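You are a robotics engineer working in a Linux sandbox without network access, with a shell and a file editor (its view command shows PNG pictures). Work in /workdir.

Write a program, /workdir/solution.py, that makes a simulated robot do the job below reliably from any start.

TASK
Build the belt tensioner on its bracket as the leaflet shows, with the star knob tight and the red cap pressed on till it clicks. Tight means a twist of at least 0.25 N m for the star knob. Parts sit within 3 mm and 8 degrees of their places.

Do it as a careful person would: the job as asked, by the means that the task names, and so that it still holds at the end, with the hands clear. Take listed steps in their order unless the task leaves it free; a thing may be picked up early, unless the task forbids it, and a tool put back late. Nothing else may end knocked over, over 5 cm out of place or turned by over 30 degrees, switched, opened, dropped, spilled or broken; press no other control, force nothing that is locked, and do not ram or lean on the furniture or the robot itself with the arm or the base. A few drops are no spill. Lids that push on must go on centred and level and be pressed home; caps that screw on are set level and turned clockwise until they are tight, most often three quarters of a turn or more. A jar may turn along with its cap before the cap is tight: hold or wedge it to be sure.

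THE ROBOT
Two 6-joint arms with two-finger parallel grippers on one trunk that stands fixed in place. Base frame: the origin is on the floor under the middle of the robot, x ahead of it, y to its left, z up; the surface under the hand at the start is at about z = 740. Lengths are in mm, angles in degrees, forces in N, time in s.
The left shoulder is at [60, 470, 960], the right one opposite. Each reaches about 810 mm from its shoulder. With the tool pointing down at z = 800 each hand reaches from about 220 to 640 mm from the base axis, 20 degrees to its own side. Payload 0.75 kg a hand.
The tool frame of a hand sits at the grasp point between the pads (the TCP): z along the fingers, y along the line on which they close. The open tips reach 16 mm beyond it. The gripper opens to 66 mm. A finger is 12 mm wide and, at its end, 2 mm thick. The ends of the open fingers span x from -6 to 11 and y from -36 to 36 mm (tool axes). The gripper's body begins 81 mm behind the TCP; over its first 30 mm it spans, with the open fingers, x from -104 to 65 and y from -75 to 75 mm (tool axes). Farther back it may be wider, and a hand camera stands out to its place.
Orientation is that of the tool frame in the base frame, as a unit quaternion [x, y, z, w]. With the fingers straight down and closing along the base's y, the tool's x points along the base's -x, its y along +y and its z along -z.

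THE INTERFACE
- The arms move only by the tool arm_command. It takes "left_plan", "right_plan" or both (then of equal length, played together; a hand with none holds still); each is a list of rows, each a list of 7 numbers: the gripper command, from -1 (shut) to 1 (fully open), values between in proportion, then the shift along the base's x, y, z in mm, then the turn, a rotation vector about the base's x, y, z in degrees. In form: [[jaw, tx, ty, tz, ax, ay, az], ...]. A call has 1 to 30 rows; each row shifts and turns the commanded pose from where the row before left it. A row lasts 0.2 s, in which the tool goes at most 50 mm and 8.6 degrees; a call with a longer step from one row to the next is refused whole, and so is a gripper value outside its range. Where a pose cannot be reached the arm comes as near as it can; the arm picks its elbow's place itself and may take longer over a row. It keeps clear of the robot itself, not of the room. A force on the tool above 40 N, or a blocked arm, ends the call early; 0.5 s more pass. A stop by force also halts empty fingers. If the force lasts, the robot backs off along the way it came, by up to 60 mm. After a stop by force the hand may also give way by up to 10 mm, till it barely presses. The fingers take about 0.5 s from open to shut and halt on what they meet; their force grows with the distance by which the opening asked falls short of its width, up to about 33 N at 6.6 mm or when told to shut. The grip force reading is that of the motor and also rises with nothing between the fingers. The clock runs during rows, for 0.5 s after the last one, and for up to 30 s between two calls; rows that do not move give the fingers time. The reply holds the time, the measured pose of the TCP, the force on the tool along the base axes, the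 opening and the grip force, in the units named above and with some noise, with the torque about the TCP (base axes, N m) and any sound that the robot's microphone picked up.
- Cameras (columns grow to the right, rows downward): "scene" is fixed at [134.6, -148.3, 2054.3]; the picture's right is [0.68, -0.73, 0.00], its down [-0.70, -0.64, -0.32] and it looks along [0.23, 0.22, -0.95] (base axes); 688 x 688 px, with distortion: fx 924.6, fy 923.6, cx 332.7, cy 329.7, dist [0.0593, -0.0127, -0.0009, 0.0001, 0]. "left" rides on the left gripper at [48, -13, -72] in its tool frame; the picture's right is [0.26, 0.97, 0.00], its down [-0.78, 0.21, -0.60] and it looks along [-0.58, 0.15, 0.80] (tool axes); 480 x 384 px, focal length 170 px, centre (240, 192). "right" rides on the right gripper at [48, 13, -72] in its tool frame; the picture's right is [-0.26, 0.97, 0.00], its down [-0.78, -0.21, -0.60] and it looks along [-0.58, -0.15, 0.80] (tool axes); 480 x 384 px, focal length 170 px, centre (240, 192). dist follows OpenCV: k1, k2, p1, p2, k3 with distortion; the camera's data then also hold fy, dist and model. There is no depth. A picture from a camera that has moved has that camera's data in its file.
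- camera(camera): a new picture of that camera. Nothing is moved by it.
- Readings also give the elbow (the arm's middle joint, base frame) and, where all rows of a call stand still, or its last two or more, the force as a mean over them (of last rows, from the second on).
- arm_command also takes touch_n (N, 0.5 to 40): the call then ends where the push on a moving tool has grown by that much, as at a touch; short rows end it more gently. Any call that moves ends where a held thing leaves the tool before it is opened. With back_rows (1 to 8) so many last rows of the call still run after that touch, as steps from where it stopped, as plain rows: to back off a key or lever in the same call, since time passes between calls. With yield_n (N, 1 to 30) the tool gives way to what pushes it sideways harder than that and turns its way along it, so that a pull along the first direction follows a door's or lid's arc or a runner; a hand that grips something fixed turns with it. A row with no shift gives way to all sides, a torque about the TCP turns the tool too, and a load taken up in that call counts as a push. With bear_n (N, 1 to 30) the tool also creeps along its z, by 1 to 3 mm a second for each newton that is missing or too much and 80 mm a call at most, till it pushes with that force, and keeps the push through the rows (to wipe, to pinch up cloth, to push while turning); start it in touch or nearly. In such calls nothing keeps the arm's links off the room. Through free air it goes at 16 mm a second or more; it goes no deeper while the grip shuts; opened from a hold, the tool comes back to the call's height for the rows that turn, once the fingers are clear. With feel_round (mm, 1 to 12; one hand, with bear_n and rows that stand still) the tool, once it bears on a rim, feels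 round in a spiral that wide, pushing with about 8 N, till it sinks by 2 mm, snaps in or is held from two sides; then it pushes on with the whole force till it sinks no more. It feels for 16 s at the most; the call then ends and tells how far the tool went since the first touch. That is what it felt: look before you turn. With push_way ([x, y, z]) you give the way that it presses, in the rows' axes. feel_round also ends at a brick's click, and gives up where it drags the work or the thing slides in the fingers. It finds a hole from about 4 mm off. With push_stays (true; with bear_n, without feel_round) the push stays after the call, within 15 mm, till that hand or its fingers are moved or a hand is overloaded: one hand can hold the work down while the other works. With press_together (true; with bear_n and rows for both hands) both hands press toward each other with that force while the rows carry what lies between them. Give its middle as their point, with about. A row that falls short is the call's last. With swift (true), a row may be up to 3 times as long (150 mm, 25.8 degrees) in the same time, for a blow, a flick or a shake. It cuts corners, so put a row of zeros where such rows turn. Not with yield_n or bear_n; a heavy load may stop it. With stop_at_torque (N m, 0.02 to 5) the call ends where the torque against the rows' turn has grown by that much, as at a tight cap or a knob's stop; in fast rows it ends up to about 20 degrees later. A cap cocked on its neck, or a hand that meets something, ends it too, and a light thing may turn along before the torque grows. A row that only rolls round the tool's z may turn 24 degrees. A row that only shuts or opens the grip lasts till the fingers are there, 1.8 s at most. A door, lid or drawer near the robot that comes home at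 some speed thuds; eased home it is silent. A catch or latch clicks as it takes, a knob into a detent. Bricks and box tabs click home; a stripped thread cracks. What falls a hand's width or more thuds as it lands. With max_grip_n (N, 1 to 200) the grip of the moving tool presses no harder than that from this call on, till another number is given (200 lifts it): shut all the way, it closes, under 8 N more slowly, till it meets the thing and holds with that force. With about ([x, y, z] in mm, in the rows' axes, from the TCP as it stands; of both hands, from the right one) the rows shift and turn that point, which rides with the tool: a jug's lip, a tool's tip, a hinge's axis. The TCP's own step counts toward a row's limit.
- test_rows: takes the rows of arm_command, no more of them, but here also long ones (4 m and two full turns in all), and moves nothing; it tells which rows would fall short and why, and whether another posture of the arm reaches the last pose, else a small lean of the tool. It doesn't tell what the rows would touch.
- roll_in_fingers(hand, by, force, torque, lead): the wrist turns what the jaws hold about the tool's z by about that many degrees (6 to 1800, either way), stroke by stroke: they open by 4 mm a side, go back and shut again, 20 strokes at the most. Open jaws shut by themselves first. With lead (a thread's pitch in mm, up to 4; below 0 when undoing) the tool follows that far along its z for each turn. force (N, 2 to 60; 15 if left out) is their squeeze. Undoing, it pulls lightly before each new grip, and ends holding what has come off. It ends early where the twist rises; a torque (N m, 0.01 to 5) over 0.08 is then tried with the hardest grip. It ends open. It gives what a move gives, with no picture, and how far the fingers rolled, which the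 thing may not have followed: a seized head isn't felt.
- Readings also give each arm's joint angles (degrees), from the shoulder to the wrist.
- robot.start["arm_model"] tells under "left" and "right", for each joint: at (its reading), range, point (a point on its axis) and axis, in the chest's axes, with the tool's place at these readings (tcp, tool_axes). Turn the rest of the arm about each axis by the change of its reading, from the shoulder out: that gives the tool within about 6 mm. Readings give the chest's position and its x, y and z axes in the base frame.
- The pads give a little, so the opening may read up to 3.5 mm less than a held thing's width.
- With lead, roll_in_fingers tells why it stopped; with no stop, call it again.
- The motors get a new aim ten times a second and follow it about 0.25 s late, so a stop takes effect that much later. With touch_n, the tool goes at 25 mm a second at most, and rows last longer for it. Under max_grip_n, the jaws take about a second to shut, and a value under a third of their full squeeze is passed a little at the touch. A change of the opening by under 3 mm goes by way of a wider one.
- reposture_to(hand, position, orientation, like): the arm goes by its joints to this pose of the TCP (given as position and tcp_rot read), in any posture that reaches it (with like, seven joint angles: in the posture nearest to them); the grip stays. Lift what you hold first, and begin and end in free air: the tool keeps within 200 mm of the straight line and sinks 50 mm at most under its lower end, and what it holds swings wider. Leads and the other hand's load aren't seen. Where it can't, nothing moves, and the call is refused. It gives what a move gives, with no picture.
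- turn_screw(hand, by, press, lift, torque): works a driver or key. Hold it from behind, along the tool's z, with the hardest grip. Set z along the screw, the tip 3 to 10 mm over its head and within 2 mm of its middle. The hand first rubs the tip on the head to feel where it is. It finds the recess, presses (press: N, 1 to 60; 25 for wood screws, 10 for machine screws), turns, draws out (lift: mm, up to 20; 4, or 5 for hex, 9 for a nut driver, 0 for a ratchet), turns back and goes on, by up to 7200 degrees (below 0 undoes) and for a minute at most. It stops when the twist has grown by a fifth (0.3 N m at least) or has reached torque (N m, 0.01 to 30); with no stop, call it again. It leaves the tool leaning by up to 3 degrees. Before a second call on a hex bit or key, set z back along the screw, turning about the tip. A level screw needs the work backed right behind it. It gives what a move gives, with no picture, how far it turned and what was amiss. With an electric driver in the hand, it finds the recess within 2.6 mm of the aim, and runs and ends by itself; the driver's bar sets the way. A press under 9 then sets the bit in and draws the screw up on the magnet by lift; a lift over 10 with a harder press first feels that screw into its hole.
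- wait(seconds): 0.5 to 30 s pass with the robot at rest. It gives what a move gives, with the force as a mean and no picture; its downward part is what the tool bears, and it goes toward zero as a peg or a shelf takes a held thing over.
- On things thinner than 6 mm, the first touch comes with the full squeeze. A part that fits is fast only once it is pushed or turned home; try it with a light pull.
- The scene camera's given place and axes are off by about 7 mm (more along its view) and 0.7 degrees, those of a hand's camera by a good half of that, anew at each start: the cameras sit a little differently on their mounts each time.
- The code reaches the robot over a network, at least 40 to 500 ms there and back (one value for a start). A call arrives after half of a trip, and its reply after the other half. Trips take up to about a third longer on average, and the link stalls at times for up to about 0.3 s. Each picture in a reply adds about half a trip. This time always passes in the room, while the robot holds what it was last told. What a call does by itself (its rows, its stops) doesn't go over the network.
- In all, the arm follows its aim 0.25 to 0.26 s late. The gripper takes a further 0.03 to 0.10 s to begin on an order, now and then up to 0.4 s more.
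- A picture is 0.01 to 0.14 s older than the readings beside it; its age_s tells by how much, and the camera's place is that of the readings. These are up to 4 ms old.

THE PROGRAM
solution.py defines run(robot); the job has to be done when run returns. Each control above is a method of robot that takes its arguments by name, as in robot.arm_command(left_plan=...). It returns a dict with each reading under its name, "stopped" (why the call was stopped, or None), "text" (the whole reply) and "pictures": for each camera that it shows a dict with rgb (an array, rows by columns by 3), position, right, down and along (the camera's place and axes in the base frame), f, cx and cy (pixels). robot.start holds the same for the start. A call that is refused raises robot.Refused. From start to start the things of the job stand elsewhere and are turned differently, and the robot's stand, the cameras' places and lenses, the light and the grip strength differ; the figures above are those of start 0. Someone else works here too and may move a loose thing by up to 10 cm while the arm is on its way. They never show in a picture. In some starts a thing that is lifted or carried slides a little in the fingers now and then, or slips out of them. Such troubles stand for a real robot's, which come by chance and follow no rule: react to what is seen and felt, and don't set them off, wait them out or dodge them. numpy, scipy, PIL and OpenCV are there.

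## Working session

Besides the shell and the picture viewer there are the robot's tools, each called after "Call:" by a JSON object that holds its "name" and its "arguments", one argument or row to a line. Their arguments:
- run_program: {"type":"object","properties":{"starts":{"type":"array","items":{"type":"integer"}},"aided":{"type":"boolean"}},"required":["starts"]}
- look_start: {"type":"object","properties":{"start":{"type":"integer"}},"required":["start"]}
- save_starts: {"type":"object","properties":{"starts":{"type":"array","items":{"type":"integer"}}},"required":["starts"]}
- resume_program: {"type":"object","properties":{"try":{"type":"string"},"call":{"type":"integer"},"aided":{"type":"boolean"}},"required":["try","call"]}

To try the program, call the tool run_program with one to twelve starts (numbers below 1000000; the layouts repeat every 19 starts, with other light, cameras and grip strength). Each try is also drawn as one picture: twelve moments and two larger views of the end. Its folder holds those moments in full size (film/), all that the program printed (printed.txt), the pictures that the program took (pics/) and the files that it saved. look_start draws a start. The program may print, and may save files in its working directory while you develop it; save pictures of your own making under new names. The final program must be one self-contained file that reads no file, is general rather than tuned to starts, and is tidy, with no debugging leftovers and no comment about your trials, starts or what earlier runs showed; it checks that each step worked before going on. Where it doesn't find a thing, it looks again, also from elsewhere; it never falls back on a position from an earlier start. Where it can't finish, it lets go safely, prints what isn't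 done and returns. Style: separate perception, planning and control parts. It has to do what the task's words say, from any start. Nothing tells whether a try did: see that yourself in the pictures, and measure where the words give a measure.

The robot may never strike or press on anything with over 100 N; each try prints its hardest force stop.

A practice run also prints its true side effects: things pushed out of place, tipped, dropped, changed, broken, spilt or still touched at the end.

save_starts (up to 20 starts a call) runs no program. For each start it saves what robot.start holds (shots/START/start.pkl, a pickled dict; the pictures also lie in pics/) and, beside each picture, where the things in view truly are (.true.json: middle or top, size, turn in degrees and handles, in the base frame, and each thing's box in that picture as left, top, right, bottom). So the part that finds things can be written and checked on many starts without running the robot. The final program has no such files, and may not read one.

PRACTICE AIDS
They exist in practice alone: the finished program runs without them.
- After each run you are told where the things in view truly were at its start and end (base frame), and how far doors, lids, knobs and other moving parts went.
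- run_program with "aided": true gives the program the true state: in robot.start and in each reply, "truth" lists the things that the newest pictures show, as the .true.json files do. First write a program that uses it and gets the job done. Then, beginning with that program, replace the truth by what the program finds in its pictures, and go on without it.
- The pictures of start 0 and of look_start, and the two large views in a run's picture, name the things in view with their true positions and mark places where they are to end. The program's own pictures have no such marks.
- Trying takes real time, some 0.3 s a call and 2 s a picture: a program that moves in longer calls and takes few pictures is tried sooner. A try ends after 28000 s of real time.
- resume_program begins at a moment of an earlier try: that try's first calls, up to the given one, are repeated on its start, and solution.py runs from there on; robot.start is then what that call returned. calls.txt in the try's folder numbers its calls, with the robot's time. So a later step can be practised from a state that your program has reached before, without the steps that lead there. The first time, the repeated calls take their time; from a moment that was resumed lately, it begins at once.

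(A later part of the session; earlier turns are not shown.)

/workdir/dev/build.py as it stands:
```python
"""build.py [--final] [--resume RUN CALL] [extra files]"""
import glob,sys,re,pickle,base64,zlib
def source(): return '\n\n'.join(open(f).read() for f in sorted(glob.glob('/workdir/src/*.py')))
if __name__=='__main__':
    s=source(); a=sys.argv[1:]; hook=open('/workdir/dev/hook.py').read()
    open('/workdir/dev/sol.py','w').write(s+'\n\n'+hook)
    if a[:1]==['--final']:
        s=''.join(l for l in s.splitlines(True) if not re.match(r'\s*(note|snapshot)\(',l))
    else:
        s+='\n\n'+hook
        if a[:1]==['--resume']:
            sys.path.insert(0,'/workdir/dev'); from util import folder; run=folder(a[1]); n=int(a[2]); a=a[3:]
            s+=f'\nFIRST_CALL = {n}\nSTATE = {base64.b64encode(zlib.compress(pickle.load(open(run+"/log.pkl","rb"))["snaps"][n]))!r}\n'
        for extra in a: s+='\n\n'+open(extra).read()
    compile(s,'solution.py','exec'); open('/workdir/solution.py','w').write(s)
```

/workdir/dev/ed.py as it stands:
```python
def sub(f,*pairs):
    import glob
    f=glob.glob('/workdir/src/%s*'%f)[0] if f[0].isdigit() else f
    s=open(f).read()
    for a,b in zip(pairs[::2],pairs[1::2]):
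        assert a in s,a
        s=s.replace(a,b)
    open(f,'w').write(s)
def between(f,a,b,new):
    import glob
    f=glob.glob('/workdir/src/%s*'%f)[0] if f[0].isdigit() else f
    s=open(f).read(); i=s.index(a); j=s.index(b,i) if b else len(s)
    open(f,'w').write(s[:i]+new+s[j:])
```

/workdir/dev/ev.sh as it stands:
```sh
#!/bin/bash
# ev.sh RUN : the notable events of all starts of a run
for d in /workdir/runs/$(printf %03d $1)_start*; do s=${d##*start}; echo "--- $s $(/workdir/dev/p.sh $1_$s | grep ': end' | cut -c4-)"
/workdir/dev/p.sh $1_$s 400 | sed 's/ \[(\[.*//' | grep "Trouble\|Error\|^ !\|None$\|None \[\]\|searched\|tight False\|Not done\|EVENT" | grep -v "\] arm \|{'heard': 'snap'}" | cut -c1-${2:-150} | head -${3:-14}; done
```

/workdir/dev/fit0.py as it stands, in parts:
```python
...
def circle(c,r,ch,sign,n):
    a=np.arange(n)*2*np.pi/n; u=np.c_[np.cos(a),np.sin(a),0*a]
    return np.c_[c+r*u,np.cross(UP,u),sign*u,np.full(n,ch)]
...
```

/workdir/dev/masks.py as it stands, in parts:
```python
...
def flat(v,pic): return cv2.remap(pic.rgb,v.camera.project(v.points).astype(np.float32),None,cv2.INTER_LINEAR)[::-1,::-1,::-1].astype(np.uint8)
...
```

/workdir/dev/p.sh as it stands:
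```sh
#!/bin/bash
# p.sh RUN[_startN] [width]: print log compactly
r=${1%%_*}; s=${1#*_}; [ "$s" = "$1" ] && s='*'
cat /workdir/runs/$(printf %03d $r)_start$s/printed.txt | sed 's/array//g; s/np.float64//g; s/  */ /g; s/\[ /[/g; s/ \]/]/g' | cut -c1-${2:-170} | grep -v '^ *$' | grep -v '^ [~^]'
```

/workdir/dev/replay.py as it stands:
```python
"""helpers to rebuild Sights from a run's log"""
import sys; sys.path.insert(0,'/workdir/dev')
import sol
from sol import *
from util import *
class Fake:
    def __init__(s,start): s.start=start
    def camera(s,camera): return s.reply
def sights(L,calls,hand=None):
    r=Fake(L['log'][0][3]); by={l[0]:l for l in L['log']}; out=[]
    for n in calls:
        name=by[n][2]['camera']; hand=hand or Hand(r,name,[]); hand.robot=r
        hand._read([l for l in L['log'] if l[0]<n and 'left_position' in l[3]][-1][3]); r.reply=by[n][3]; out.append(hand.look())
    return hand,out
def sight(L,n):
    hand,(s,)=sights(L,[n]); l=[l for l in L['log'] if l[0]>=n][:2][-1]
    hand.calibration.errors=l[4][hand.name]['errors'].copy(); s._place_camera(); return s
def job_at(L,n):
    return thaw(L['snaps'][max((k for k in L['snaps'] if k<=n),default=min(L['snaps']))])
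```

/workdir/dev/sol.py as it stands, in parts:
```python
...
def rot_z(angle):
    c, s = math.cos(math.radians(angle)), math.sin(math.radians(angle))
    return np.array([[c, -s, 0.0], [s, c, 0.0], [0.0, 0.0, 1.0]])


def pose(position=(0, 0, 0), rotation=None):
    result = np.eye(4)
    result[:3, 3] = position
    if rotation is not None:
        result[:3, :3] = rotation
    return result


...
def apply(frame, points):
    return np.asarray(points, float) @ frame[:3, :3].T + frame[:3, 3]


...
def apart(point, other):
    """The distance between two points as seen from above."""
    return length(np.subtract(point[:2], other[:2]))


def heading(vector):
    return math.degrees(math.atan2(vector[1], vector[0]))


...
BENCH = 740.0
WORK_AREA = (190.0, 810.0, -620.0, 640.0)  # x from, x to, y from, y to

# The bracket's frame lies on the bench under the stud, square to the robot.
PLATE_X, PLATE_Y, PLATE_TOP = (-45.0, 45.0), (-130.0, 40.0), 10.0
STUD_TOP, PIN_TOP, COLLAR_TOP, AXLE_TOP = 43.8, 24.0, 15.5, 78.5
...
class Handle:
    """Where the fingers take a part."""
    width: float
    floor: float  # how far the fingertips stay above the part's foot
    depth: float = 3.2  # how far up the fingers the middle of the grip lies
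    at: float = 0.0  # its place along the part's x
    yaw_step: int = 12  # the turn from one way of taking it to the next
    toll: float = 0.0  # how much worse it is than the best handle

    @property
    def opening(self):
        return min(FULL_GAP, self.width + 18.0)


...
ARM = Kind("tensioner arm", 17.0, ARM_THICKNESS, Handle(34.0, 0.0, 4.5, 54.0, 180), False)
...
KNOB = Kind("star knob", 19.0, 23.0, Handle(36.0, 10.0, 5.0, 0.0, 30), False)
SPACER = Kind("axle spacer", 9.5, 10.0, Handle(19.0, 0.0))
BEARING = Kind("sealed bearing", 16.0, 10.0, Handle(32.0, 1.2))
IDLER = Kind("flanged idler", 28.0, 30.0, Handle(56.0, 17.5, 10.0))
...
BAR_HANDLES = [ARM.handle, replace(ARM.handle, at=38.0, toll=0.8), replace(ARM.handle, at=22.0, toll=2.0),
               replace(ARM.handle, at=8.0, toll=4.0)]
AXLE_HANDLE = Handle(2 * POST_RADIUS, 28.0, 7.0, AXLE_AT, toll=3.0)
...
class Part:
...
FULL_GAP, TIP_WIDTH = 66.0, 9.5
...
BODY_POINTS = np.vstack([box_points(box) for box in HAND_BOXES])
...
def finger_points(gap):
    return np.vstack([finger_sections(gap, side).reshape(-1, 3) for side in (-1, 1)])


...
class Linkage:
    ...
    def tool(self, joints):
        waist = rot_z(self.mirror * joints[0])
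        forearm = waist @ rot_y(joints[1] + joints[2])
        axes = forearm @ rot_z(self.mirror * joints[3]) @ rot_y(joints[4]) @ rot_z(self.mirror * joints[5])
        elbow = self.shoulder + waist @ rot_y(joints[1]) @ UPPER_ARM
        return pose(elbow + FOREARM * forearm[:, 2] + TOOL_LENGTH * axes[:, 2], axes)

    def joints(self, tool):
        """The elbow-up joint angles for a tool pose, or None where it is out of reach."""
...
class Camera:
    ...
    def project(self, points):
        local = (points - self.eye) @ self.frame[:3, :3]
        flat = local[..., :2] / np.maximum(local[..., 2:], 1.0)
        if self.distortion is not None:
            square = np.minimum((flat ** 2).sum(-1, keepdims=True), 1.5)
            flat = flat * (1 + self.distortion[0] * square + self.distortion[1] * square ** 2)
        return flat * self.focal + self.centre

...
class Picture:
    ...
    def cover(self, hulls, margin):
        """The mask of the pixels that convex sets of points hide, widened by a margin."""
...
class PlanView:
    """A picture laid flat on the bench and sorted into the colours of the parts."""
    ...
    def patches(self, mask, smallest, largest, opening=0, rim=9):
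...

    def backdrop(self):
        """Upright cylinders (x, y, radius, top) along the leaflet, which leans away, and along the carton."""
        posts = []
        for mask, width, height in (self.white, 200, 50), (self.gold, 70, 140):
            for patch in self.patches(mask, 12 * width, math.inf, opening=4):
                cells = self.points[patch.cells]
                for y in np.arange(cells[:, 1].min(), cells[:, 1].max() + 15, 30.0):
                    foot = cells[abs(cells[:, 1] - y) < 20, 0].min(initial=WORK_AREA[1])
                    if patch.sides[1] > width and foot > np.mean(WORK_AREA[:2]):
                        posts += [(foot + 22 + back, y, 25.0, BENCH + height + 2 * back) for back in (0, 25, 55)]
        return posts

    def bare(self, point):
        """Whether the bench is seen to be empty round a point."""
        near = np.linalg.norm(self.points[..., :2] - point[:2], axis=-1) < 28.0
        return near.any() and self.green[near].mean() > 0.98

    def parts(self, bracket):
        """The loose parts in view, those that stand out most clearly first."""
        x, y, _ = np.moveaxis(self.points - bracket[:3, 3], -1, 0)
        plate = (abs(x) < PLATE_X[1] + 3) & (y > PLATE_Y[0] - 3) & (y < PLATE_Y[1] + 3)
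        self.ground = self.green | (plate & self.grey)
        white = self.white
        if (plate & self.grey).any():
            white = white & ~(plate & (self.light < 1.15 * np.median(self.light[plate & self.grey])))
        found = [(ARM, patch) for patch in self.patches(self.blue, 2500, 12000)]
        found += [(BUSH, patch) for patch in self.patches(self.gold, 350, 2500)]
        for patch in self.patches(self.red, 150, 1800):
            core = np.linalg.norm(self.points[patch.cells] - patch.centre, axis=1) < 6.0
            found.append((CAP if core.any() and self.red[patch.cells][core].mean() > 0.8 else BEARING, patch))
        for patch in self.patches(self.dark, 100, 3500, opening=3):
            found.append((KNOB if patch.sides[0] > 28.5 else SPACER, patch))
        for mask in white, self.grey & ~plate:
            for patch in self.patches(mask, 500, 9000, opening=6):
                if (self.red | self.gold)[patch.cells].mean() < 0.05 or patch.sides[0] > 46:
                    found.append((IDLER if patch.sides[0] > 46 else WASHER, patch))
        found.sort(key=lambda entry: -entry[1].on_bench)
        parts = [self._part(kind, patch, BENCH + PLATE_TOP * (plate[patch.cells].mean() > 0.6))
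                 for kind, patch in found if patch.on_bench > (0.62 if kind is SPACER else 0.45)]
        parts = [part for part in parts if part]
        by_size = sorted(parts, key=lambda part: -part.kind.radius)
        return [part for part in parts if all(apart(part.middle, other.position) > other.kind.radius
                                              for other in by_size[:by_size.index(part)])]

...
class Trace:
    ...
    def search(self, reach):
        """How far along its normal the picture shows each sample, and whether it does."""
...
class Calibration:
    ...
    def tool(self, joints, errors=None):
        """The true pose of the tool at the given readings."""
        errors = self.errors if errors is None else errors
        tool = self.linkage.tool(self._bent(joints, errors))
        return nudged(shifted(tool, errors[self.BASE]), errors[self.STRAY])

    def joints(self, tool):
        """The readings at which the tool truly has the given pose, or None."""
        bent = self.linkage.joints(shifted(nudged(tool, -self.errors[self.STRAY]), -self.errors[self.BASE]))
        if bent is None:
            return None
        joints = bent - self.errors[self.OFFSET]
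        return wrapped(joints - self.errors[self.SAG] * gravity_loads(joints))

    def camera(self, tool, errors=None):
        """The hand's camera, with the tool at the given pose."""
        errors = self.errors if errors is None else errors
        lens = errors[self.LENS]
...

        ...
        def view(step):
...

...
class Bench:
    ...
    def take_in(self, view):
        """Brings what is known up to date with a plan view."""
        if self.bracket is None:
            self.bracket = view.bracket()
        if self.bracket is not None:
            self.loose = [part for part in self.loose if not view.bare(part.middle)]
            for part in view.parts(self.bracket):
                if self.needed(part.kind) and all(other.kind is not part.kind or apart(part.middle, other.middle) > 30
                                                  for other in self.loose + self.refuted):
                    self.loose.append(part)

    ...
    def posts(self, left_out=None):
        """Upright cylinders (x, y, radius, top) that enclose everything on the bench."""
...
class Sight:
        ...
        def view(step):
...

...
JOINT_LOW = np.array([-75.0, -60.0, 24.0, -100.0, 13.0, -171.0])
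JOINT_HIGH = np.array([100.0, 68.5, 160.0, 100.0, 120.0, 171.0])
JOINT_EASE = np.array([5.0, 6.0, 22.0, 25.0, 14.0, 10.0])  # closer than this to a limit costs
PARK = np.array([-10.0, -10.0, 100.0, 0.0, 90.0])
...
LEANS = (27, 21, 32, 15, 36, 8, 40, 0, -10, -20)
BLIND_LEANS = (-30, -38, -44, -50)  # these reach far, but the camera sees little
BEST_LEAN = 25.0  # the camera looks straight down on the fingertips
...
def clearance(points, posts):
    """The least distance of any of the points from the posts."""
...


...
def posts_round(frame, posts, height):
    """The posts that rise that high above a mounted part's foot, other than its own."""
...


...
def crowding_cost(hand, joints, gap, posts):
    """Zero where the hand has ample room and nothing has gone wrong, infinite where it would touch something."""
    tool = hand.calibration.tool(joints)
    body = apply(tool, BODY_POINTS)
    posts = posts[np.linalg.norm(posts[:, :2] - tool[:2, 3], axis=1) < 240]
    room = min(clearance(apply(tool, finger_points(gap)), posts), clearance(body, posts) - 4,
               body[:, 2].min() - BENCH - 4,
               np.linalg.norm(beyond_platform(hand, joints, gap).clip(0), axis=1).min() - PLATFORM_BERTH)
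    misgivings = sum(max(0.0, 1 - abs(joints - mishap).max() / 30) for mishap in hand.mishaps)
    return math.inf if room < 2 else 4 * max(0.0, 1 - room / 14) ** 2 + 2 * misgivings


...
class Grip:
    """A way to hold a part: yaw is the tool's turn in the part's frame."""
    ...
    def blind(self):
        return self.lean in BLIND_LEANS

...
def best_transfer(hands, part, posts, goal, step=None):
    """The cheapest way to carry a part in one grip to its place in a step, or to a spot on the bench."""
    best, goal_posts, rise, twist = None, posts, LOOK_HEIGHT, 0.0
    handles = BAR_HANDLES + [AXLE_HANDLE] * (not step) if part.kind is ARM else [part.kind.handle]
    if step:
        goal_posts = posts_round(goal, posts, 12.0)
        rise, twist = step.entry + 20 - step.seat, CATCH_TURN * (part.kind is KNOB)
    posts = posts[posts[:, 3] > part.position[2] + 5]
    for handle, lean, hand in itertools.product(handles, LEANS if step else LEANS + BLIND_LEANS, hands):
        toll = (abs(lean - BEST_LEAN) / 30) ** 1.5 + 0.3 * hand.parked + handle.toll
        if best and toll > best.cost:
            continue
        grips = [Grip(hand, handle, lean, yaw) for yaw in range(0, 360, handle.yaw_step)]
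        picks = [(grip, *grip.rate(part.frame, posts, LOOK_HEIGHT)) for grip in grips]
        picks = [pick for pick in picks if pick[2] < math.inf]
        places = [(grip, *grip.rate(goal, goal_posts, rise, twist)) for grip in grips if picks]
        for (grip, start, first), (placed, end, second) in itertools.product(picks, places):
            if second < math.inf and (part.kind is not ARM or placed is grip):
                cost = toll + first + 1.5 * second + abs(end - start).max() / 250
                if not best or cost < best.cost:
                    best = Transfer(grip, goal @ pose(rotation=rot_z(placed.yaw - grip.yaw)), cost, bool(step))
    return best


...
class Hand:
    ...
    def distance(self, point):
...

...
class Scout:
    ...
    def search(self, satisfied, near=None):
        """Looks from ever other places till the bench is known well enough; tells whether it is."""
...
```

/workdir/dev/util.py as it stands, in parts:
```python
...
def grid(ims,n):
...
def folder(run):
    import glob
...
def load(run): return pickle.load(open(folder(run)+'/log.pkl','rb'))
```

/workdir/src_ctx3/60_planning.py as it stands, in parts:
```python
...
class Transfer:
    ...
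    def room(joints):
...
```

Call:
{"name": "run_program", "arguments": {
  "starts": [41,42,47,55,105,107,109,111,113,102,125,112],
  "aided": true
}}

```text
start 41: the program ran to its end; ended at 616 s after 286 calls; force stops 0; side effects: none; picture: runs/034_start41/film.png
truly, at the start (base frame, mm): flanged bush middle [539.0, 254.0, 750.0], turned 109.0 degrees; tensioner arm middle [300.0, 23.0, 771.0], turned -75.0 degrees; clamp washer middle [648.0, 330.0, 744.0], turned 171.0 degrees; axle spacer middle [615.0, 17.0, 745.0], turned 33.0 degrees; sealed bearing middle [389.0, -412.0, 745.0], turned 61.0 degrees; flanged idler middle [498.0, -267.0, 755.0], turned 161.0 degrees; sealed bearing middle [268.0, -195.0, 745.0], turned -43.0 degrees; star knob middle [421.0, 20.0, 752.0], turned -79.0 degrees; retaining cap middle [357.0, -211.0, 747.0], turned 32.0 degrees
truly, at the end (base frame, mm): tensioner arm middle [520.0, -49.0, 787.0], turned -90.0 degrees; clamp washer middle [520.0, -6.0, 774.0], turned 124.0 degrees; axle spacer middle [520.0, -94.0, 775.0], turned -56.0 degrees; sealed bearing middle [520.0, -94.0, 805.0], turned 123.0 degrees; flanged idler middle [520.0, -94.0, 795.0], turned 165.0 degrees; star knob middle [520.0, -5.0, 789.0], turned -178.0 degrees; retaining cap middle [520.0, -94.0, 818.0], turned 1.0 degrees

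start 42: the program ran to its end; ended at 628 s after 311 calls; force stops 0; side effects: none; picture: runs/034_start42/film.png
truly, at the start (base frame, mm): flanged bush middle [303.0, 228.0, 750.0], turned -19.0 degrees; tensioner arm middle [472.0, 72.0, 771.0], turned -133.0 degrees; clamp washer middle [610.0, 310.0, 744.0], turned 77.0 degrees; axle spacer middle [385.0, -104.0, 745.0], turned 165.0 degrees; sealed bearing middle [584.0, -275.0, 745.0], turned -41.0 degrees; flanged idler middle [729.0, -351.0, 755.0], turned -129.0 degrees; sealed bearing middle [372.0, -194.0, 745.0], turned 35.0 degrees; star knob middle [459.0, 203.0, 752.0], turned -65.0 degrees; retaining cap middle [666.0, -171.0, 747.0], turned -81.0 degrees
truly, at the end (base frame, mm): tensioner arm middle [521.0, -50.0, 787.0], turned -88.0 degrees; clamp washer middle [520.0, -6.0, 774.0], turned 30.0 degrees; axle spacer middle [522.0, -95.0, 775.0], turned 141.0 degrees; sealed bearing middle [522.0, -95.0, 805.0], turned -10.0 degrees; flanged idler middle [522.0, -95.0, 795.0], turned -84.0 degrees; star knob middle [520.0, -5.0, 789.0], turned 148.0 degrees; retaining cap middle [522.0, -95.0, 818.0], turned -79.0 degrees

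start 47: the program ran to its end; ended at 635 s after 283 calls; force stops 0; side effects: none; picture: runs/034_start47/film.png
truly, at the start (base frame, mm): flanged bush middle [578.0, 124.0, 750.0], turned 70.0 degrees; tensioner arm middle [429.0, 374.0, 771.0], turned 167.0 degrees; clamp washer middle [413.0, 237.0, 744.0], turned -55.0 degrees; axle spacer middle [350.0, -123.0, 745.0], turned 71.0 degrees; sealed bearing middle [538.0, -192.0, 745.0], turned 30.0 degrees; flanged idler middle [639.0, -41.0, 755.0], turned 32.0 degrees; sealed bearing middle [585.0, -249.0, 745.0], turned 1.0 degrees; star knob middle [434.0, 120.0, 752.0], turned 70.0 degrees; retaining cap middle [434.0, -257.0, 747.0], turned -6.0 degrees
truly, at the end (base frame, mm): tensioner arm middle [519.0, -49.0, 787.0], turned -91.0 degrees; clamp washer middle [520.0, -5.0, 774.0], turned -37.0 degrees; axle spacer middle [519.0, -95.0, 775.0], turned 42.0 degrees; sealed bearing middle [519.0, -95.0, 785.0], turned 36.0 degrees; flanged idler middle [639.0, -41.0, 755.0], turned 32.0 degrees; sealed bearing middle [585.0, -249.0, 745.0], turned 1.0 degrees; star knob middle [520.0, -5.0, 789.0], turned -49.0 degrees; retaining cap middle [434.0, -257.0, 747.0], turned -6.0 degrees

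start 55: the program ran to its end; ended at 220 s after 126 calls; force stops 0; side effects: none; picture: runs/034_start55/film.png
truly, at the start (base frame, mm): flanged bush middle [391.0, 30.0, 750.0], turned -101.0 degrees; tensioner arm middle [605.0, 276.0, 771.0], turned -48.0 degrees; clamp washer middle [453.0, 312.0, 744.0], turned -128.0 degrees; axle spacer middle [501.0, -17.0, 745.0], turned 89.0 degrees; sealed bearing middle [517.0, -79.0, 745.0], turned -177.0 degrees; flanged idler middle [634.0, 137.0, 755.0], turned -147.0 degrees; sealed bearing middle [436.0, -82.0, 745.0], turned 112.0 degrees; star knob middle [724.0, 343.0, 752.0], turned 129.0 degrees; retaining cap middle [516.0, 250.0, 747.0], turned -47.0 degrees
truly, at the end (base frame, mm): tensioner arm middle [520.0, 101.0, 787.0], turned -89.0 degrees; clamp washer middle [520.0, 144.0, 774.0], turned -121.0 degrees; axle spacer middle [501.0, -17.0, 745.0], turned 89.0 degrees; sealed bearing middle [517.0, -79.0, 745.0], turned -177.0 degrees; flanged idler middle [634.0, 137.0, 755.0], turned -147.0 degrees; sealed bearing middle [436.0, -82.0, 745.0], turned 112.0 degrees; star knob middle [724.0, 343.0, 752.0], turned 129.0 degrees; retaining cap middle [516.0, 250.0, 747.0], turned -47.0 degrees

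start 105: the program ran to its end; ended at 450 s after 257 calls; force stops 0; side effects: none; picture: runs/034_start105/film.png
truly, at the start (base frame, mm): flanged bush middle [637.0, 107.0, 750.0], turned 45.0 degrees; tensioner arm middle [576.0, 263.0, 771.0], turned -52.0 degrees; clamp washer middle [376.0, 118.0, 744.0], turned 156.0 degrees; axle spacer middle [444.0, -13.0, 745.0], turned -83.0 degrees; sealed bearing middle [349.0, -54.0, 745.0], turned -8.0 degrees; flanged idler middle [597.0, -97.0, 755.0], turned 65.0 degrees; sealed bearing middle [446.0, -105.0, 745.0], turned -38.0 degrees; star knob middle [469.0, 398.0, 752.0], turned -66.0 degrees; retaining cap middle [433.0, 41.0, 747.0], turned 54.0 degrees
truly, at the end (base frame, mm): tensioner arm middle [520.0, 51.0, 787.0], turned -90.0 degrees; clamp washer middle [520.0, 95.0, 774.0], turned 176.0 degrees; sealed bearing middle [521.0, 5.0, 785.0], turned 9.0 degrees; flanged idler middle [521.0, 5.0, 795.0], turned 84.0 degrees; sealed bearing middle [521.0, 5.0, 805.0], turned -20.0 degrees; star knob middle [520.0, 95.0, 789.0], turned 174.0 degrees; retaining cap middle [521.0, 5.0, 818.0], turned 48.0 degrees

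start 107: the program ran to its end; ended at 520 s after 276 calls; force stops 0; side effects: none; picture: runs/034_start107/film.png
truly, at the start (base frame, mm): flanged bush middle [274.0, 299.0, 750.0], turned -106.0 degrees; tensioner arm middle [448.0, 256.0, 771.0], turned 144.0 degrees; clamp washer middle [606.0, 274.0, 744.0], turned 156.0 degrees; axle spacer middle [600.0, -176.0, 745.0], turned 153.0 degrees; sealed bearing middle [621.0, 215.0, 745.0], turned 4.0 degrees; flanged idler middle [475.0, -52.0, 755.0], turned 83.0 degrees; sealed bearing middle [601.0, -61.0, 745.0], turned -36.0 degrees; star knob middle [642.0, 367.0, 752.0], turned -164.0 degrees; retaining cap middle [339.0, -182.0, 747.0], turned 89.0 degrees
truly, at the end (base frame, mm): tensioner arm middle [520.0, 101.0, 787.0], turned -90.0 degrees; clamp washer middle [520.0, 145.0, 774.0], turned 135.0 degrees; sealed bearing middle [520.0, 55.0, 805.0], turned -24.0 degrees; flanged idler middle [520.0, 55.0, 795.0], turned 103.0 degrees; star knob middle [520.0, 145.0, 789.0], turned 103.0 degrees; retaining cap middle [520.0, 55.0, 818.0], turned 44.0 degrees

start 109: the program ran to its end; ended at 504 s after 264 calls; force stops 0; side effects: none; picture: runs/034_start109/film.png
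truly, at the start (base frame, mm): flanged bush middle [419.0, 127.0, 750.0], turned 130.0 degrees; tensioner arm middle [625.0, 215.0, 771.0], turned 133.0 degrees; clamp washer middle [437.0, 196.0, 744.0], turned -168.0 degrees; axle spacer middle [398.0, -39.0, 745.0], turned -168.0 degrees; sealed bearing middle [643.0, -294.0, 745.0], turned -20.0 degrees; flanged idler middle [609.0, -69.0, 755.0], turned 15.0 degrees; sealed bearing middle [396.0, -236.0, 745.0], turned -85.0 degrees; star knob middle [528.0, 226.0, 752.0], turned -63.0 degrees; retaining cap middle [289.0, -59.0, 747.0], turned -129.0 degrees
truly, at the end (base frame, mm): tensioner arm middle [521.0, 101.0, 787.0], turned -89.0 degrees; clamp washer middle [520.0, 145.0, 774.0], turned -178.0 degrees; sealed bearing middle [521.0, 56.0, 805.0], turned 0.0 degrees; flanged idler middle [521.0, 56.0, 795.0], turned 30.0 degrees; star knob middle [520.0, 145.0, 789.0], turned -139.0 degrees; retaining cap middle [521.0, 55.0, 818.0], turned -93.0 degrees

start 111: the program ran to its end; ended at 527 s after 304 calls; force stops 0; side effects: none; picture: runs/034_start111/film.png
truly, at the start (base frame, mm): flanged bush middle [429.0, 233.0, 750.0], turned -120.0 degrees; tensioner arm middle [531.0, 424.0, 771.0], turned 115.0 degrees; clamp washer middle [627.0, 206.0, 744.0], turned 93.0 degrees; axle spacer middle [617.0, -33.0, 745.0], turned 138.0 degrees; sealed bearing middle [500.0, -130.0, 745.0], turned 176.0 degrees; flanged idler middle [511.0, -11.0, 755.0], turned 102.0 degrees; sealed bearing middle [308.0, 33.0, 745.0], turned 103.0 degrees; star knob middle [323.0, 347.0, 752.0], turned -39.0 degrees; retaining cap middle [431.0, -244.0, 747.0], turned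 155.0 degrees
truly, at the end (base frame, mm): tensioner arm middle [520.0, 150.0, 787.0], turned -90.0 degrees; clamp washer middle [520.0, 195.0, 774.0], turned 95.0 degrees; sealed bearing middle [520.0, 105.0, 805.0], turned -115.0 degrees; flanged idler middle [521.0, 104.0, 795.0], turned 117.0 degrees; star knob middle [520.0, 195.0, 789.0], turned -91.0 degrees; retaining cap middle [520.0, 105.0, 818.0], turned -169.0 degrees

start 113: the program ran to its end; ended at 438 s after 253 calls; force stops 0; side effects: none; picture: runs/034_start113/film.png
truly, at the start (base frame, mm): flanged bush middle [619.0, 60.0, 750.0], turned 160.0 degrees; tensioner arm middle [375.0, 363.0, 771.0], turned 53.0 degrees; clamp washer middle [642.0, 179.0, 744.0], turned -2.0 degrees; axle spacer middle [632.0, 258.0, 745.0], turned 56.0 degrees; sealed bearing middle [437.0, -45.0, 745.0], turned 107.0 degrees; flanged idler middle [316.0, -49.0, 755.0], turned 104.0 degrees; sealed bearing middle [573.0, -240.0, 745.0], turned 40.0 degrees; star knob middle [618.0, 314.0, 752.0], turned 86.0 degrees; retaining cap middle [376.0, 193.0, 747.0], turned -41.0 degrees
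truly, at the end (base frame, mm): tensioner arm middle [521.0, 100.0, 787.0], turned -90.0 degrees; clamp washer middle [520.0, 145.0, 774.0], turned 3.0 degrees; flanged idler middle [520.0, 54.0, 795.0], turned 135.0 degrees; sealed bearing middle [520.0, 54.0, 805.0], turned 45.0 degrees; star knob middle [520.0, 145.0, 789.0], turned -10.0 degrees; retaining cap middle [520.0, 55.0, 818.0], turned -17.0 degrees

start 102: the program ran to its end; ended at 482 s after 234 calls; force stops 0; side effects: none; picture: runs/034_start102/film.png
truly, at the start (base frame, mm): flanged bush middle [488.0, 267.0, 750.0], turned -28.0 degrees; tensioner arm middle [518.0, 45.0, 771.0], turned 163.0 degrees; clamp washer middle [646.0, -212.0, 744.0], turned 32.0 degrees; axle spacer middle [610.0, -107.0, 745.0], turned 91.0 degrees; sealed bearing middle [433.0, -288.0, 745.0], turned 179.0 degrees; flanged idler middle [473.0, -396.0, 755.0], turned 103.0 degrees; sealed bearing middle [415.0, -138.0, 745.0], turned -42.0 degrees; star knob middle [283.0, 39.0, 752.0], turned 35.0 degrees; retaining cap middle [585.0, -321.0, 747.0], turned 45.0 degrees
truly, at the end (base frame, mm): flanged bush middle [520.0, -105.0, 760.0], turned -100.0 degrees; tensioner arm middle [520.0, -149.0, 787.0], turned -90.0 degrees; clamp washer middle [520.0, -105.0, 774.0], turned 49.0 degrees; axle spacer middle [663.0, -51.0, 745.0], turned 92.0 degrees; sealed bearing middle [433.0, -288.0, 745.0], turned 179.0 degrees; flanged idler middle [473.0, -396.0, 755.0], turned 103.0 degrees; sealed bearing middle [415.0, -138.0, 745.0], turned -42.0 degrees; star knob middle [520.0, -105.0, 789.0], turned -77.0 degrees; retaining cap middle [585.0, -321.0, 747.0], turned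 45.0 degrees

start 125: the program ran to its end; ended at 671 s after 323 calls; force stops 1, the hardest at 40 N; side effects: none; picture: runs/034_start125/film.png
truly, at the start (base frame, mm): flanged bush middle [363.0, 83.0, 750.0], turned 5.0 degrees; tensioner arm middle [601.0, 131.0, 771.0], turned -29.0 degrees; clamp washer middle [466.0, 202.0, 744.0], turned 11.0 degrees; axle spacer middle [581.0, -197.0, 745.0], turned 30.0 degrees; sealed bearing middle [314.0, -64.0, 745.0], turned -92.0 degrees; flanged idler middle [468.0, -337.0, 755.0], turned 111.0 degrees; sealed bearing middle [555.0, -257.0, 745.0], turned 114.0 degrees; star knob middle [393.0, 283.0, 752.0], turned -91.0 degrees; retaining cap middle [613.0, 51.0, 747.0], turned 94.0 degrees
truly, at the end (base frame, mm): tensioner arm middle [520.0, -50.0, 787.0], turned -89.0 degrees; clamp washer middle [520.0, -6.0, 774.0], turned -29.0 degrees; flanged idler middle [521.0, -95.0, 795.0], turned 129.0 degrees; sealed bearing middle [521.0, -95.0, 805.0], turned 135.0 degrees; star knob middle [520.0, -5.0, 789.0], turned 126.0 degrees; retaining cap middle [521.0, -95.0, 818.0], turned 24.0 degrees

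start 112: the program ran to its end; ended at 522 s after 280 calls; force stops 0; side effects: none; picture: runs/034_start112/film.png
truly, at the start (base frame, mm): flanged bush middle [391.0, 30.0, 750.0], turned -101.0 degrees; tensioner arm middle [605.0, 277.0, 771.0], turned -48.0 degrees; clamp washer middle [453.0, 312.0, 744.0], turned -128.0 degrees; axle spacer middle [501.0, -17.0, 745.0], turned 89.0 degrees; sealed bearing middle [518.0, -79.0, 745.0], turned -177.0 degrees; flanged idler middle [634.0, 137.0, 755.0], turned -147.0 degrees; sealed bearing middle [436.0, -82.0, 745.0], turned 112.0 degrees; star knob middle [724.0, 343.0, 752.0], turned 129.0 degrees; retaining cap middle [516.0, 250.0, 747.0], turned -47.0 degrees
truly, at the end (base frame, mm): tensioner arm middle [520.0, 101.0, 787.0], turned -90.0 degrees; clamp washer middle [520.0, 144.0, 774.0], turned -162.0 degrees; sealed bearing middle [521.0, 56.0, 805.0], turned 178.0 degrees; flanged idler middle [521.0, 55.0, 795.0], turned -146.0 degrees; star knob middle [520.0, 145.0, 789.0], turned 17.0 degrees; retaining cap middle [521.0, 56.0, 818.0], turned -53.0 degrees
```

```bash
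cd /workdir; sed -i "s/{'heard': 'snap'}\"/{'heard': 'snap'}\\\\|so far\\\\|seated\"/" dev/ev.sh; dev/ev.sh 34 130 9
```

```text
--- 102 call 234 real 900s: end
 ! 30 arm_command {'stopped': 'stopped in row 11 (left hand): the held thing left the tool; the commanded pose is now the measured
Trouble: the flanged bush has slipped out of the fingers.
[195] locate axle spacer 6/64 [617.02 -108.01 740.] None
[195] plan axle spacer right None
Trouble: no hand can take the axle spacer where it lies.
[198] plan axle spacer right None
[200] plan axle spacer right None
Trouble: no hand can take the axle spacer where it lies.
[203] plan axle spacer right None
--- 105 call 257 real 822s: end
--- 107 call 276 real 926s: end
[251] EVENT tamped 0.68
--- 109 call 264 real 959s: end
--- 111 call 304 real 929s: end
--- 112 call 280 real 908s: end
[46] locate tensioner arm 4/170 [568.78 324.59 740.] None
[87] plan star knob left None
[205] plan flanged idler left None
[207] plan flanged idler left None
Trouble: no hand can take the flanged idler where it lies.
--- 113 call 253 real 831s: end
--- 125 call 323 real 1127s: end
 ! 126 arm_command {'stopped': 'stopped in row 3 (left hand): the force on the tool passed its limit at 40 N (the readings are fro
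[190] locate axle spacer 5/64 [585.78 -206.2 740.] None
[190] locate axle spacer 5/64 [585.78 -206.2 740.] None
[192] searched [585.78 -206.2 745.] [('bearing', ([319., -71.])), ('bearing', ([559., -266.])), ('cap', ([621., 43.])), ('idler', 
--- 41 call 286 real 1046s: end
--- 42 call 311 real 1017s: end
--- 47 call 283 real 956s: end
[62] locate tensioner arm 55/132 [317.36 50.72 740.] None
 ! 73 arm_command {'stopped': 'stopped in row 9 (right hand): the held thing left the tool; the commanded pose is now the measured
Trouble: the tensioner arm has slipped out of the fingers.
[242] plan flanged idler right None
[244] plan flanged idler right None
Trouble: no hand can take the flanged idler where it lies.
[247] plan flanged idler right None
[250] plan flanged idler right None
Trouble: no hand can take the flanged idler where it lies.
--- 55 call 126 real 560s: end
[87] plan star knob left None
[89] plan star knob left None
Trouble: no hand can take the star knob where it lies.
[92] plan star knob left None
[94] plan star knob left None
Trouble: no hand can take the star knob where it lies.
[97] plan star knob left None
[99] plan star knob left None
Trouble: no hand can take the star knob where it lies.
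```

```bash
cd /workdir && cat > dev/why.py <<'EOF'
import sys; sys.path.insert(0,'/workdir/dev')
from replay import *
def case(run,n,kind):
    L=load(run); job=job_at(L,n); txt=open(folder(run)+'/printed.txt').read()
    m=re.search(r'\[%d\] locate %s \S+ \[(.*?)\] \[(.*?)\]'%(n,kind.name),txt); p=np.array(m[1].split(),float)+np.array(m[2].split(),float)[:3]
    part=Part(kind,pose(p)); job.bench.loose=[q for q in job.bench.loose if q.kind is not kind or kind is BEARING]+[part]
    return job,part
if __name__=='__main__':
  for run,n,kind in (('34_102',200,SPACER),('34_47',244,IDLER),('34_55',89,KNOB),('34_112',207,IDLER)):
    job,part=case(run,n,kind); posts=job.bench.posts(part); print(run,part.position,[round(h.distance(part.position-h.calibration.errors[21:24])) for h in job.hands], 'backdrop',np.array(job.bench.backdrop)[::3][[0,7,-1]].ravel())
    for hand in job.hands:
        if hand.distance(part.position)>790: continue
        for lean in (50,45,40,36,32,-38,-44,-50,-56,-62):
            R=[]
            for yaw in range(0,360,6):
                g=Grip(hand,kind.handle,lean,yaw); t=g.tool(part.frame); j=hand.calibration.joints(t)
                if j is None: continue
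                body=apply(t,BODY_POINTS); m=np.minimum(j-JOINT_LOW,JOINT_HIGH-j)
                r=(clearance(apply(t,finger_points(kind.handle.opening)),posts),clearance(body,posts)-4,body[:,2].min()-BENCH-4)
                R.append((min(m.min(),(min(r)-2)/3),yaw,j.round(),np.round(r)))
            if R: print('  ',hand.name,lean,*[np.round(x,1) for x in max(R,key=lambda r:r[0])])
EOF
python3 dev/why.py
```

```text
34_102 [670.83 -50.23 739.87] [795, 739] backdrop [ 779.5  -347.5    25.    790.    753.25 -137.5    25.    790.    743.25  102.5    25.    790.  ]
   right 50 -7.9 30 [  37.   70.   44.  -19.   17. -160.] [ 20. -21. -22.]
   right 45 -6.4 48 [ 32.  75.  32.  21.  32. 148.] [ 20. -16.  -7.]
   right 40 -10.1 36 [ 35.  79.  22.  -1.  40. 177.] [ 26. -22.   7.]
   right -44 -6.2 216 [35. 75. 31. -0. 31. -4.] [22.  1. 14.]
   right -50 -2.2 216 [35. 71. 43.  2. 18. -6.] [19. -4.  4.]
   right -56 -2.8 222 [ 33.  70.  49.  50.  11. -57.] [10. -6. -6.]
   right -62 -6.3 228 [  31.   71.   51.   95.   16. -107.] [  3.  -9. -17.]
34_47 [648.34 -42.96 740.07] [767, 722] backdrop [ 784.5  -298.75   25.    790.    762.    -88.75   25.    790.    748.25  151.25   25.    790.  ]
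   left -56 -11.9 138 [40. 80. 22.  5. 21. -4.] [ 8. -2. 11.]
   left -62 -8.3 138 [40. 77. 33. 10.  7. -9.] [  1. -14.   1.]
   right 50 -2.0 60 [ 30.  69.  43.  48.  32. 121.] [10. -2. -4.]
   right 45 0.1 48 [ 33.  67.  44.  24.  27. 153.] [18.  2. 10.]
   right 40 -1.8 42 [ 35.  69.  37.   9.  34. 173.] [16.  1. 25.]
   right 36 -5.0 36 [  36.   74.   27.    0.   44. -175.] [12. -6. 36.]
   right -38 -4.2 216 [36. 73. 29.  0. 41.  5.] [12. 10. 42.]
   right -44 -0.1 228 [ 33.  69.  40.  21.  30. -24.] [21.  6. 32.]
   right -50 -0.1 228 [ 33.  66.  49.  36.  20. -39.] [16.  2. 22.]
   right -56 -1.2 228 [ 33.  65.  55.  68.  14. -71.] [ 8. -2. 11.]
   right -62 -2.8 240 [ 29.  69.  51.  87.  28. -97.] [ 3. -6.  1.]
34_55 [736.82 354.   740.73] [685, 1050] backdrop [ 784.5  -127.5    25.    790.    753.25   82.5    25.    790.    804.5   638.75   25.    880.  ]
   left 50 -4.3 306 [ 1. 69. 45. 53. 49. 95.] [ -9.  33. -11.]
   left 45 -1.6 318 [  4.  63.  55.  46.  37. 109.] [-3. 27.  4.]
   left 40 -1.6 318 [  5.  64.  49.  35.  41. 120.] [-3. 19. 18.]
   left 36 -1.6 318 [  6.  66.  44.  27.  46. 128.] [-3. 12. 30.]
   left 32 -1.6 318 [  6.  68.  37.  21.  52. 134.] [-3. 11. 41.]
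   left -38 -1.5 138 [  6.  66.  45.  30.  45. -55.] [-3. 17. 35.]
   left -44 -1.6 138 [  5.  63.  52.  43.  38. -67.] [-3. 27. 25.]
   left -50 -1.6 138 [  4.  63.  58.  58.  35. -83.] [-3. 44. 15.]
   left -56 -1.5 138 [  3.  63.  61.  75.  35. -99.] [-3. 52.  4.]
   left -62 -2.7 132 [   0.   66.   58.   81.   43. -108.] [-5. 55. -6.]
34_112 [628.55 150.58 740.13] [671, 838] backdrop [ 769.5  -143.75   25.    790.    738.25   66.25   25.    790.    712.    306.25   25.    790.  ]
   left 50 -2.0 282 [19. 68. 45. 53. 54. 91.] [ 5.  1. -4.]
   left 45 2.8 288 [ 21.  65.  50.  47.  48. 100.] [12. 11. 10.]
   left 40 3.6 294 [ 23.  63.  52.  38.  45. 113.] [13. 14. 25.]
   left 36 3.4 294 [ 24.  64.  47.  30.  49. 120.] [12. 16. 37.]
   left 32 3.6 318 [ 29.  59.  55.  10.  38. 159.] [13. 16. 48.]
   left -38 3.5 114 [ 24.  64.  48.  33.  47. -62.] [12. 14. 42.]
   left -44 3.2 114 [ 23.  62.  54.  45.  43. -74.] [13. 12. 32.]
   left -50 3.6 114 [ 21.  62.  59.  58.  40. -87.] [14. 13. 22.]
   left -56 2.3 114 [  20.   62.   62.   72.   40. -101.] [ 9. 10. 11.]
   left -62 -0.4 108 [  18.   66.   57.   77.   49. -108.] [12.  9.  1.]
```

```bash
cd /workdir && python3 - <<'EOF'
import sys; sys.path.insert(0,'/workdir/dev')
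from why import *
ims=[]
for run,n,kind in (('34_102',200,SPACER),('34_47',244,IDLER),('34_55',89,KNOB)):
    L=load(run); job,part=case(run,n,kind)
    sc=[l for l in L['log'] if l[2].get('camera')=='scene' and l[0]>n][0][3]['pictures']['scene']; pic=Picture(sc); c=pic.camera.project(part.position).astype(int)
    im=np.pad(sc['rgb'][:,:,::-1],((200,200),(200,200),(0,0)))[c[1]+200-128:c[1]+200+128,c[0]+200-160:c[0]+200+160]
    ims.append(np.vstack([cv2.resize(im,(400,320)),cv2.resize(sight(L,n).picture.rgb[:,:,::-1].astype(np.uint8),(400,320))]))
cv2.imwrite('view/a.png',np.hstack(ims))
EOF
```

```text
(no output)
```

View /workdir/view/a.png

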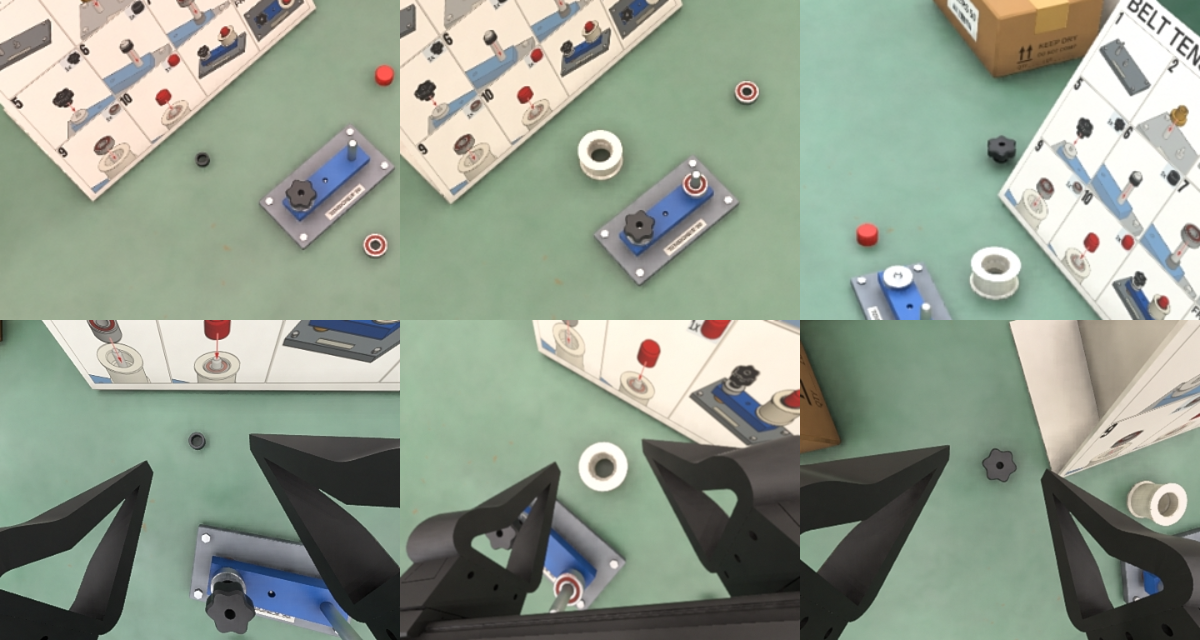

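```bash
cd /workdir && cat > /tmp/e.py <<'EOF'
import sys; sys.path.insert(0,'/workdir/dev')
from ed import *
between('40','    def backdrop(self):','    def parts(self','''    def backdrop(self):
        """Upright cylinders (x, y, radius, top) that fill the leaflet's stand and the carton beside it."""
        posts = []
        for mask, width, height in (self.white, LEAFLET_WIDTH, 10.0), (self.gold, CARTON_WIDTH, CARTON_HEIGHT):
            for patch in self.patches(mask, 8 * width, math.inf, opening=4):
                hull = cv2.convexHull(self.points[patch.cells][:, :2].astype("f"))
                corners = cv2.approxPolyDP(hull, 3.0, True)[:, 0].astype(float)
                left, right = max(zip(corners, np.roll(corners, -1, 0)), key=lambda ends: ends[0][1] - ends[1][1])
                seen = apart(left, right)
                if seen < width / 3 or left[0] < np.mean(WORK_AREA[:2]):
                    continue
                foot = pose(np.r_[right, BENCH], rot_z(heading(left - right) - 90.0))
                if self.bareness(apply(foot, (0.0, -30.0, 0.0))) < self.bareness(apply(foot, (0.0, seen + 30, 0.0))):
                    foot = foot @ pose((0.0, min(0.0, seen - width), 0.0))
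                for back, along in itertools.product((10, 30, 50, 75), np.linspace(10, max(seen, width) - 10, 20)):
                    posts.append((*apply(foot, (back, along, 0.0))[:2], 15.0, BENCH + height + 2.5 * back))
        return posts

    def bareness(self, point):
        """The share of the bench round a point that is seen to be empty."""
        near = np.linalg.norm(self.points[..., :2] - point[:2], axis=-1) < 28.0
        return self.green[near].sum() / max(1, near.sum())

''')
sub('55','if not view.bare(part.middle)]','if view.bareness(part.middle) < 0.98]')
sub('20','''
# The bracket's frame''','''LEAFLET_WIDTH, CARTON_WIDTH, CARTON_HEIGHT = 410.0, 150.0, 130.0

# The bracket's frame''','''        return min(FULL_GAP, self.width + 18.0)
''','''        return min(FULL_GAP, self.width + self.play)

    def sparing(self):
        """The same hold with the very tips and with little play, for want of reach or of room."""
        return replace(self, floor=self.floor + 2.0, depth=1.0, play=10.0, toll=self.toll + 3.0,
                       yaw_step=self.yaw_step // 3)
''','''    toll: float = 0.0  # how much worse it is than the best handle
''','''    toll: float = 0.0  # how much worse it is than the best handle
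    play: float = 18.0  # how much wider the fingers open
''')
sub('60','BLIND_LEANS = (-30, -38, -44, -50)  # these reach far, but the camera sees little','FAR_LEANS = (-30, -38, 44, -44, -47, -50, -53)','return self.lean in BLIND_LEANS','"""Whether the camera sees the part from too low to measure it."""\n        return self.lean < min(LEANS)','BLIND_LEANS','FAR_LEANS',
'[100.0, 68.5,','[100.0, 69.5,','[5.0, 6.0, 22.0','[5.0, 7.0, 22.0',
'''    handles = BAR_HANDLES + [AXLE_HANDLE] * (not step) if part.kind is ARM else [part.kind.handle]
''','''    handles = BAR_HANDLES + [AXLE_HANDLE] if part.kind is ARM else [part.kind.handle, part.kind.handle.sparing()]
''','''        goal_posts = posts_round(goal, posts, 12.0)
''','''        handles, goal_posts = handles[:-1], posts_round(goal, posts, 12.0)
''','''clearance(body, posts) - 4,
               body[:, 2].min() - BENCH - 4,''','''clearance(body, posts) - 2,
               body[:, 2].min() - BENCH - 2,''')
EOF
python3 /tmp/e.py; python3 dev/build.py; python3 - <<'EOF'
import sys; sys.path.insert(0,'/workdir/dev')
from masks import *
ims=[];W=[]
for i in list(range(100,160)):
    o=pickle.load(open(f'shots/{i}/start.pkl','rb')); pic=Picture(o['pictures']['scene']); v=PlanView(pic,pic.cover([],0)); P=np.array(v.backdrop()); im=flat(v,pic).copy()
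    for x,y,r,t in P: cv2.circle(im,(int((WORK_AREA[3]-y)/v.CELL),int((WORK_AREA[1]-x)/v.CELL)),int(r/v.CELL),(0,0,255),2)
    ims.append(cv2.resize(im[:150],None,fx=.29,fy=.29,interpolation=cv2.INTER_AREA)); W.append(round(apart(P[0],P[19]))+20 if len(P) else 0)
print(W); cv2.imwrite('view/a.png',grid(ims,4))
EOF
dev/p.sh 34_125 150 | sed 's/ \[(\[.*//' | grep -B7 -A4 "126 arm_command"; dev/p.sh 34_107 250 | grep -B12 -A1 "EVENT" | sed 's/ \[(\[/ /; s/\.0//g' | cut -c1-190
```

```text
[410, 410, 410, 411, 410, 413, 410, 410, 410, 412, 410, 410, 410, 410, 410, 410, 410, 410, 410, 410, 410, 410, 410, 410, 410, 410, 410, 410, 410, 410, 410, 410, 410, 410, 410, 410, 410, 410, 410, 410, 412, 410, 410, 410, 410, 410, 410, 410, 410, 410, 410, 410, 410, 410, 410, 410, 411, 416, 412, 410]
[121] hold 66/66 35.4 [0.44 -0.16 0.06 0.41 0.73 0.5]
[123] bracket 123/123 [0.02 0.08 -0.08]
[123] hold 66/66 35.4 [0.44 -0.2 -0.12 0.23 0.66 0.83]
[125] bracket 122/122 [-0.06 0.07 0.15]
[125] hold 61/65 35.4 [1.07 0.15 -1.04 0.25 -2.76 0.82]
[125] off [-1.15 1.16 9.13 0.23 3.47 -0.1]
== call 125 real 593s: aligned
 ! 126 arm_command {'stopped': 'stopped in row 3 (left hand): the force on the tool passed its limit at 40 N (the readings are from after the stop); t
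[126] down 0.33 [-1.96 -0.13 0.02] [4.1, -5.1, -2.0]
[128] pull 0.51 [11.3, -12.8, -17.2]
== call 129 real 616s: tighten
[129] stroke left -30 7
[228] down 15.11 [1.24 13 14.16] [1.8, -0.6, 2.1]
[229] down 11.16 [1.56 0.89 112] [0.7, -0.7, 2.5]
[230] down 32 [1.15 -0.12 6.92] [-3.5, 2.7, 6.7]
[231] down -18 [1.32 -0.13 6.56] [-4.8, 4.2, 8.9]
[232] down -1.94 [0.16 0.17 1.42] [-3.7, 1.6, -0.9]
[233] down -4.5 [0.92 -0.14 0.77] [-3.1, 3.6, 6.1]
[236] seated 116/116 87/88 [0.29 0.17 6.57 07 -1.61 0.] 520, 55, 812], [806, 819], -26, 4), ([520, 55, 785], [780, 790], -30, 0)]
[247] press 6 [-0.67 1.4 -7.99] [-3.9, 2.6, 1.7]
[248] press 9 [-0.32 1.23 -9.77] [-2, 1.7, 3.9]
[249] press 12 [0.62 0.36 -9.62] [0.2, 0.4, 4.3]
[250] press 15 [17 -01 -9.89] [1, -0.1, 8.9]
[251] press 18 [1.8 -0.48 -9.75] [1, 0.9, 9.6]
[251] EVENT tamped 0.68
== call 252 real 884s: retaining cap
```

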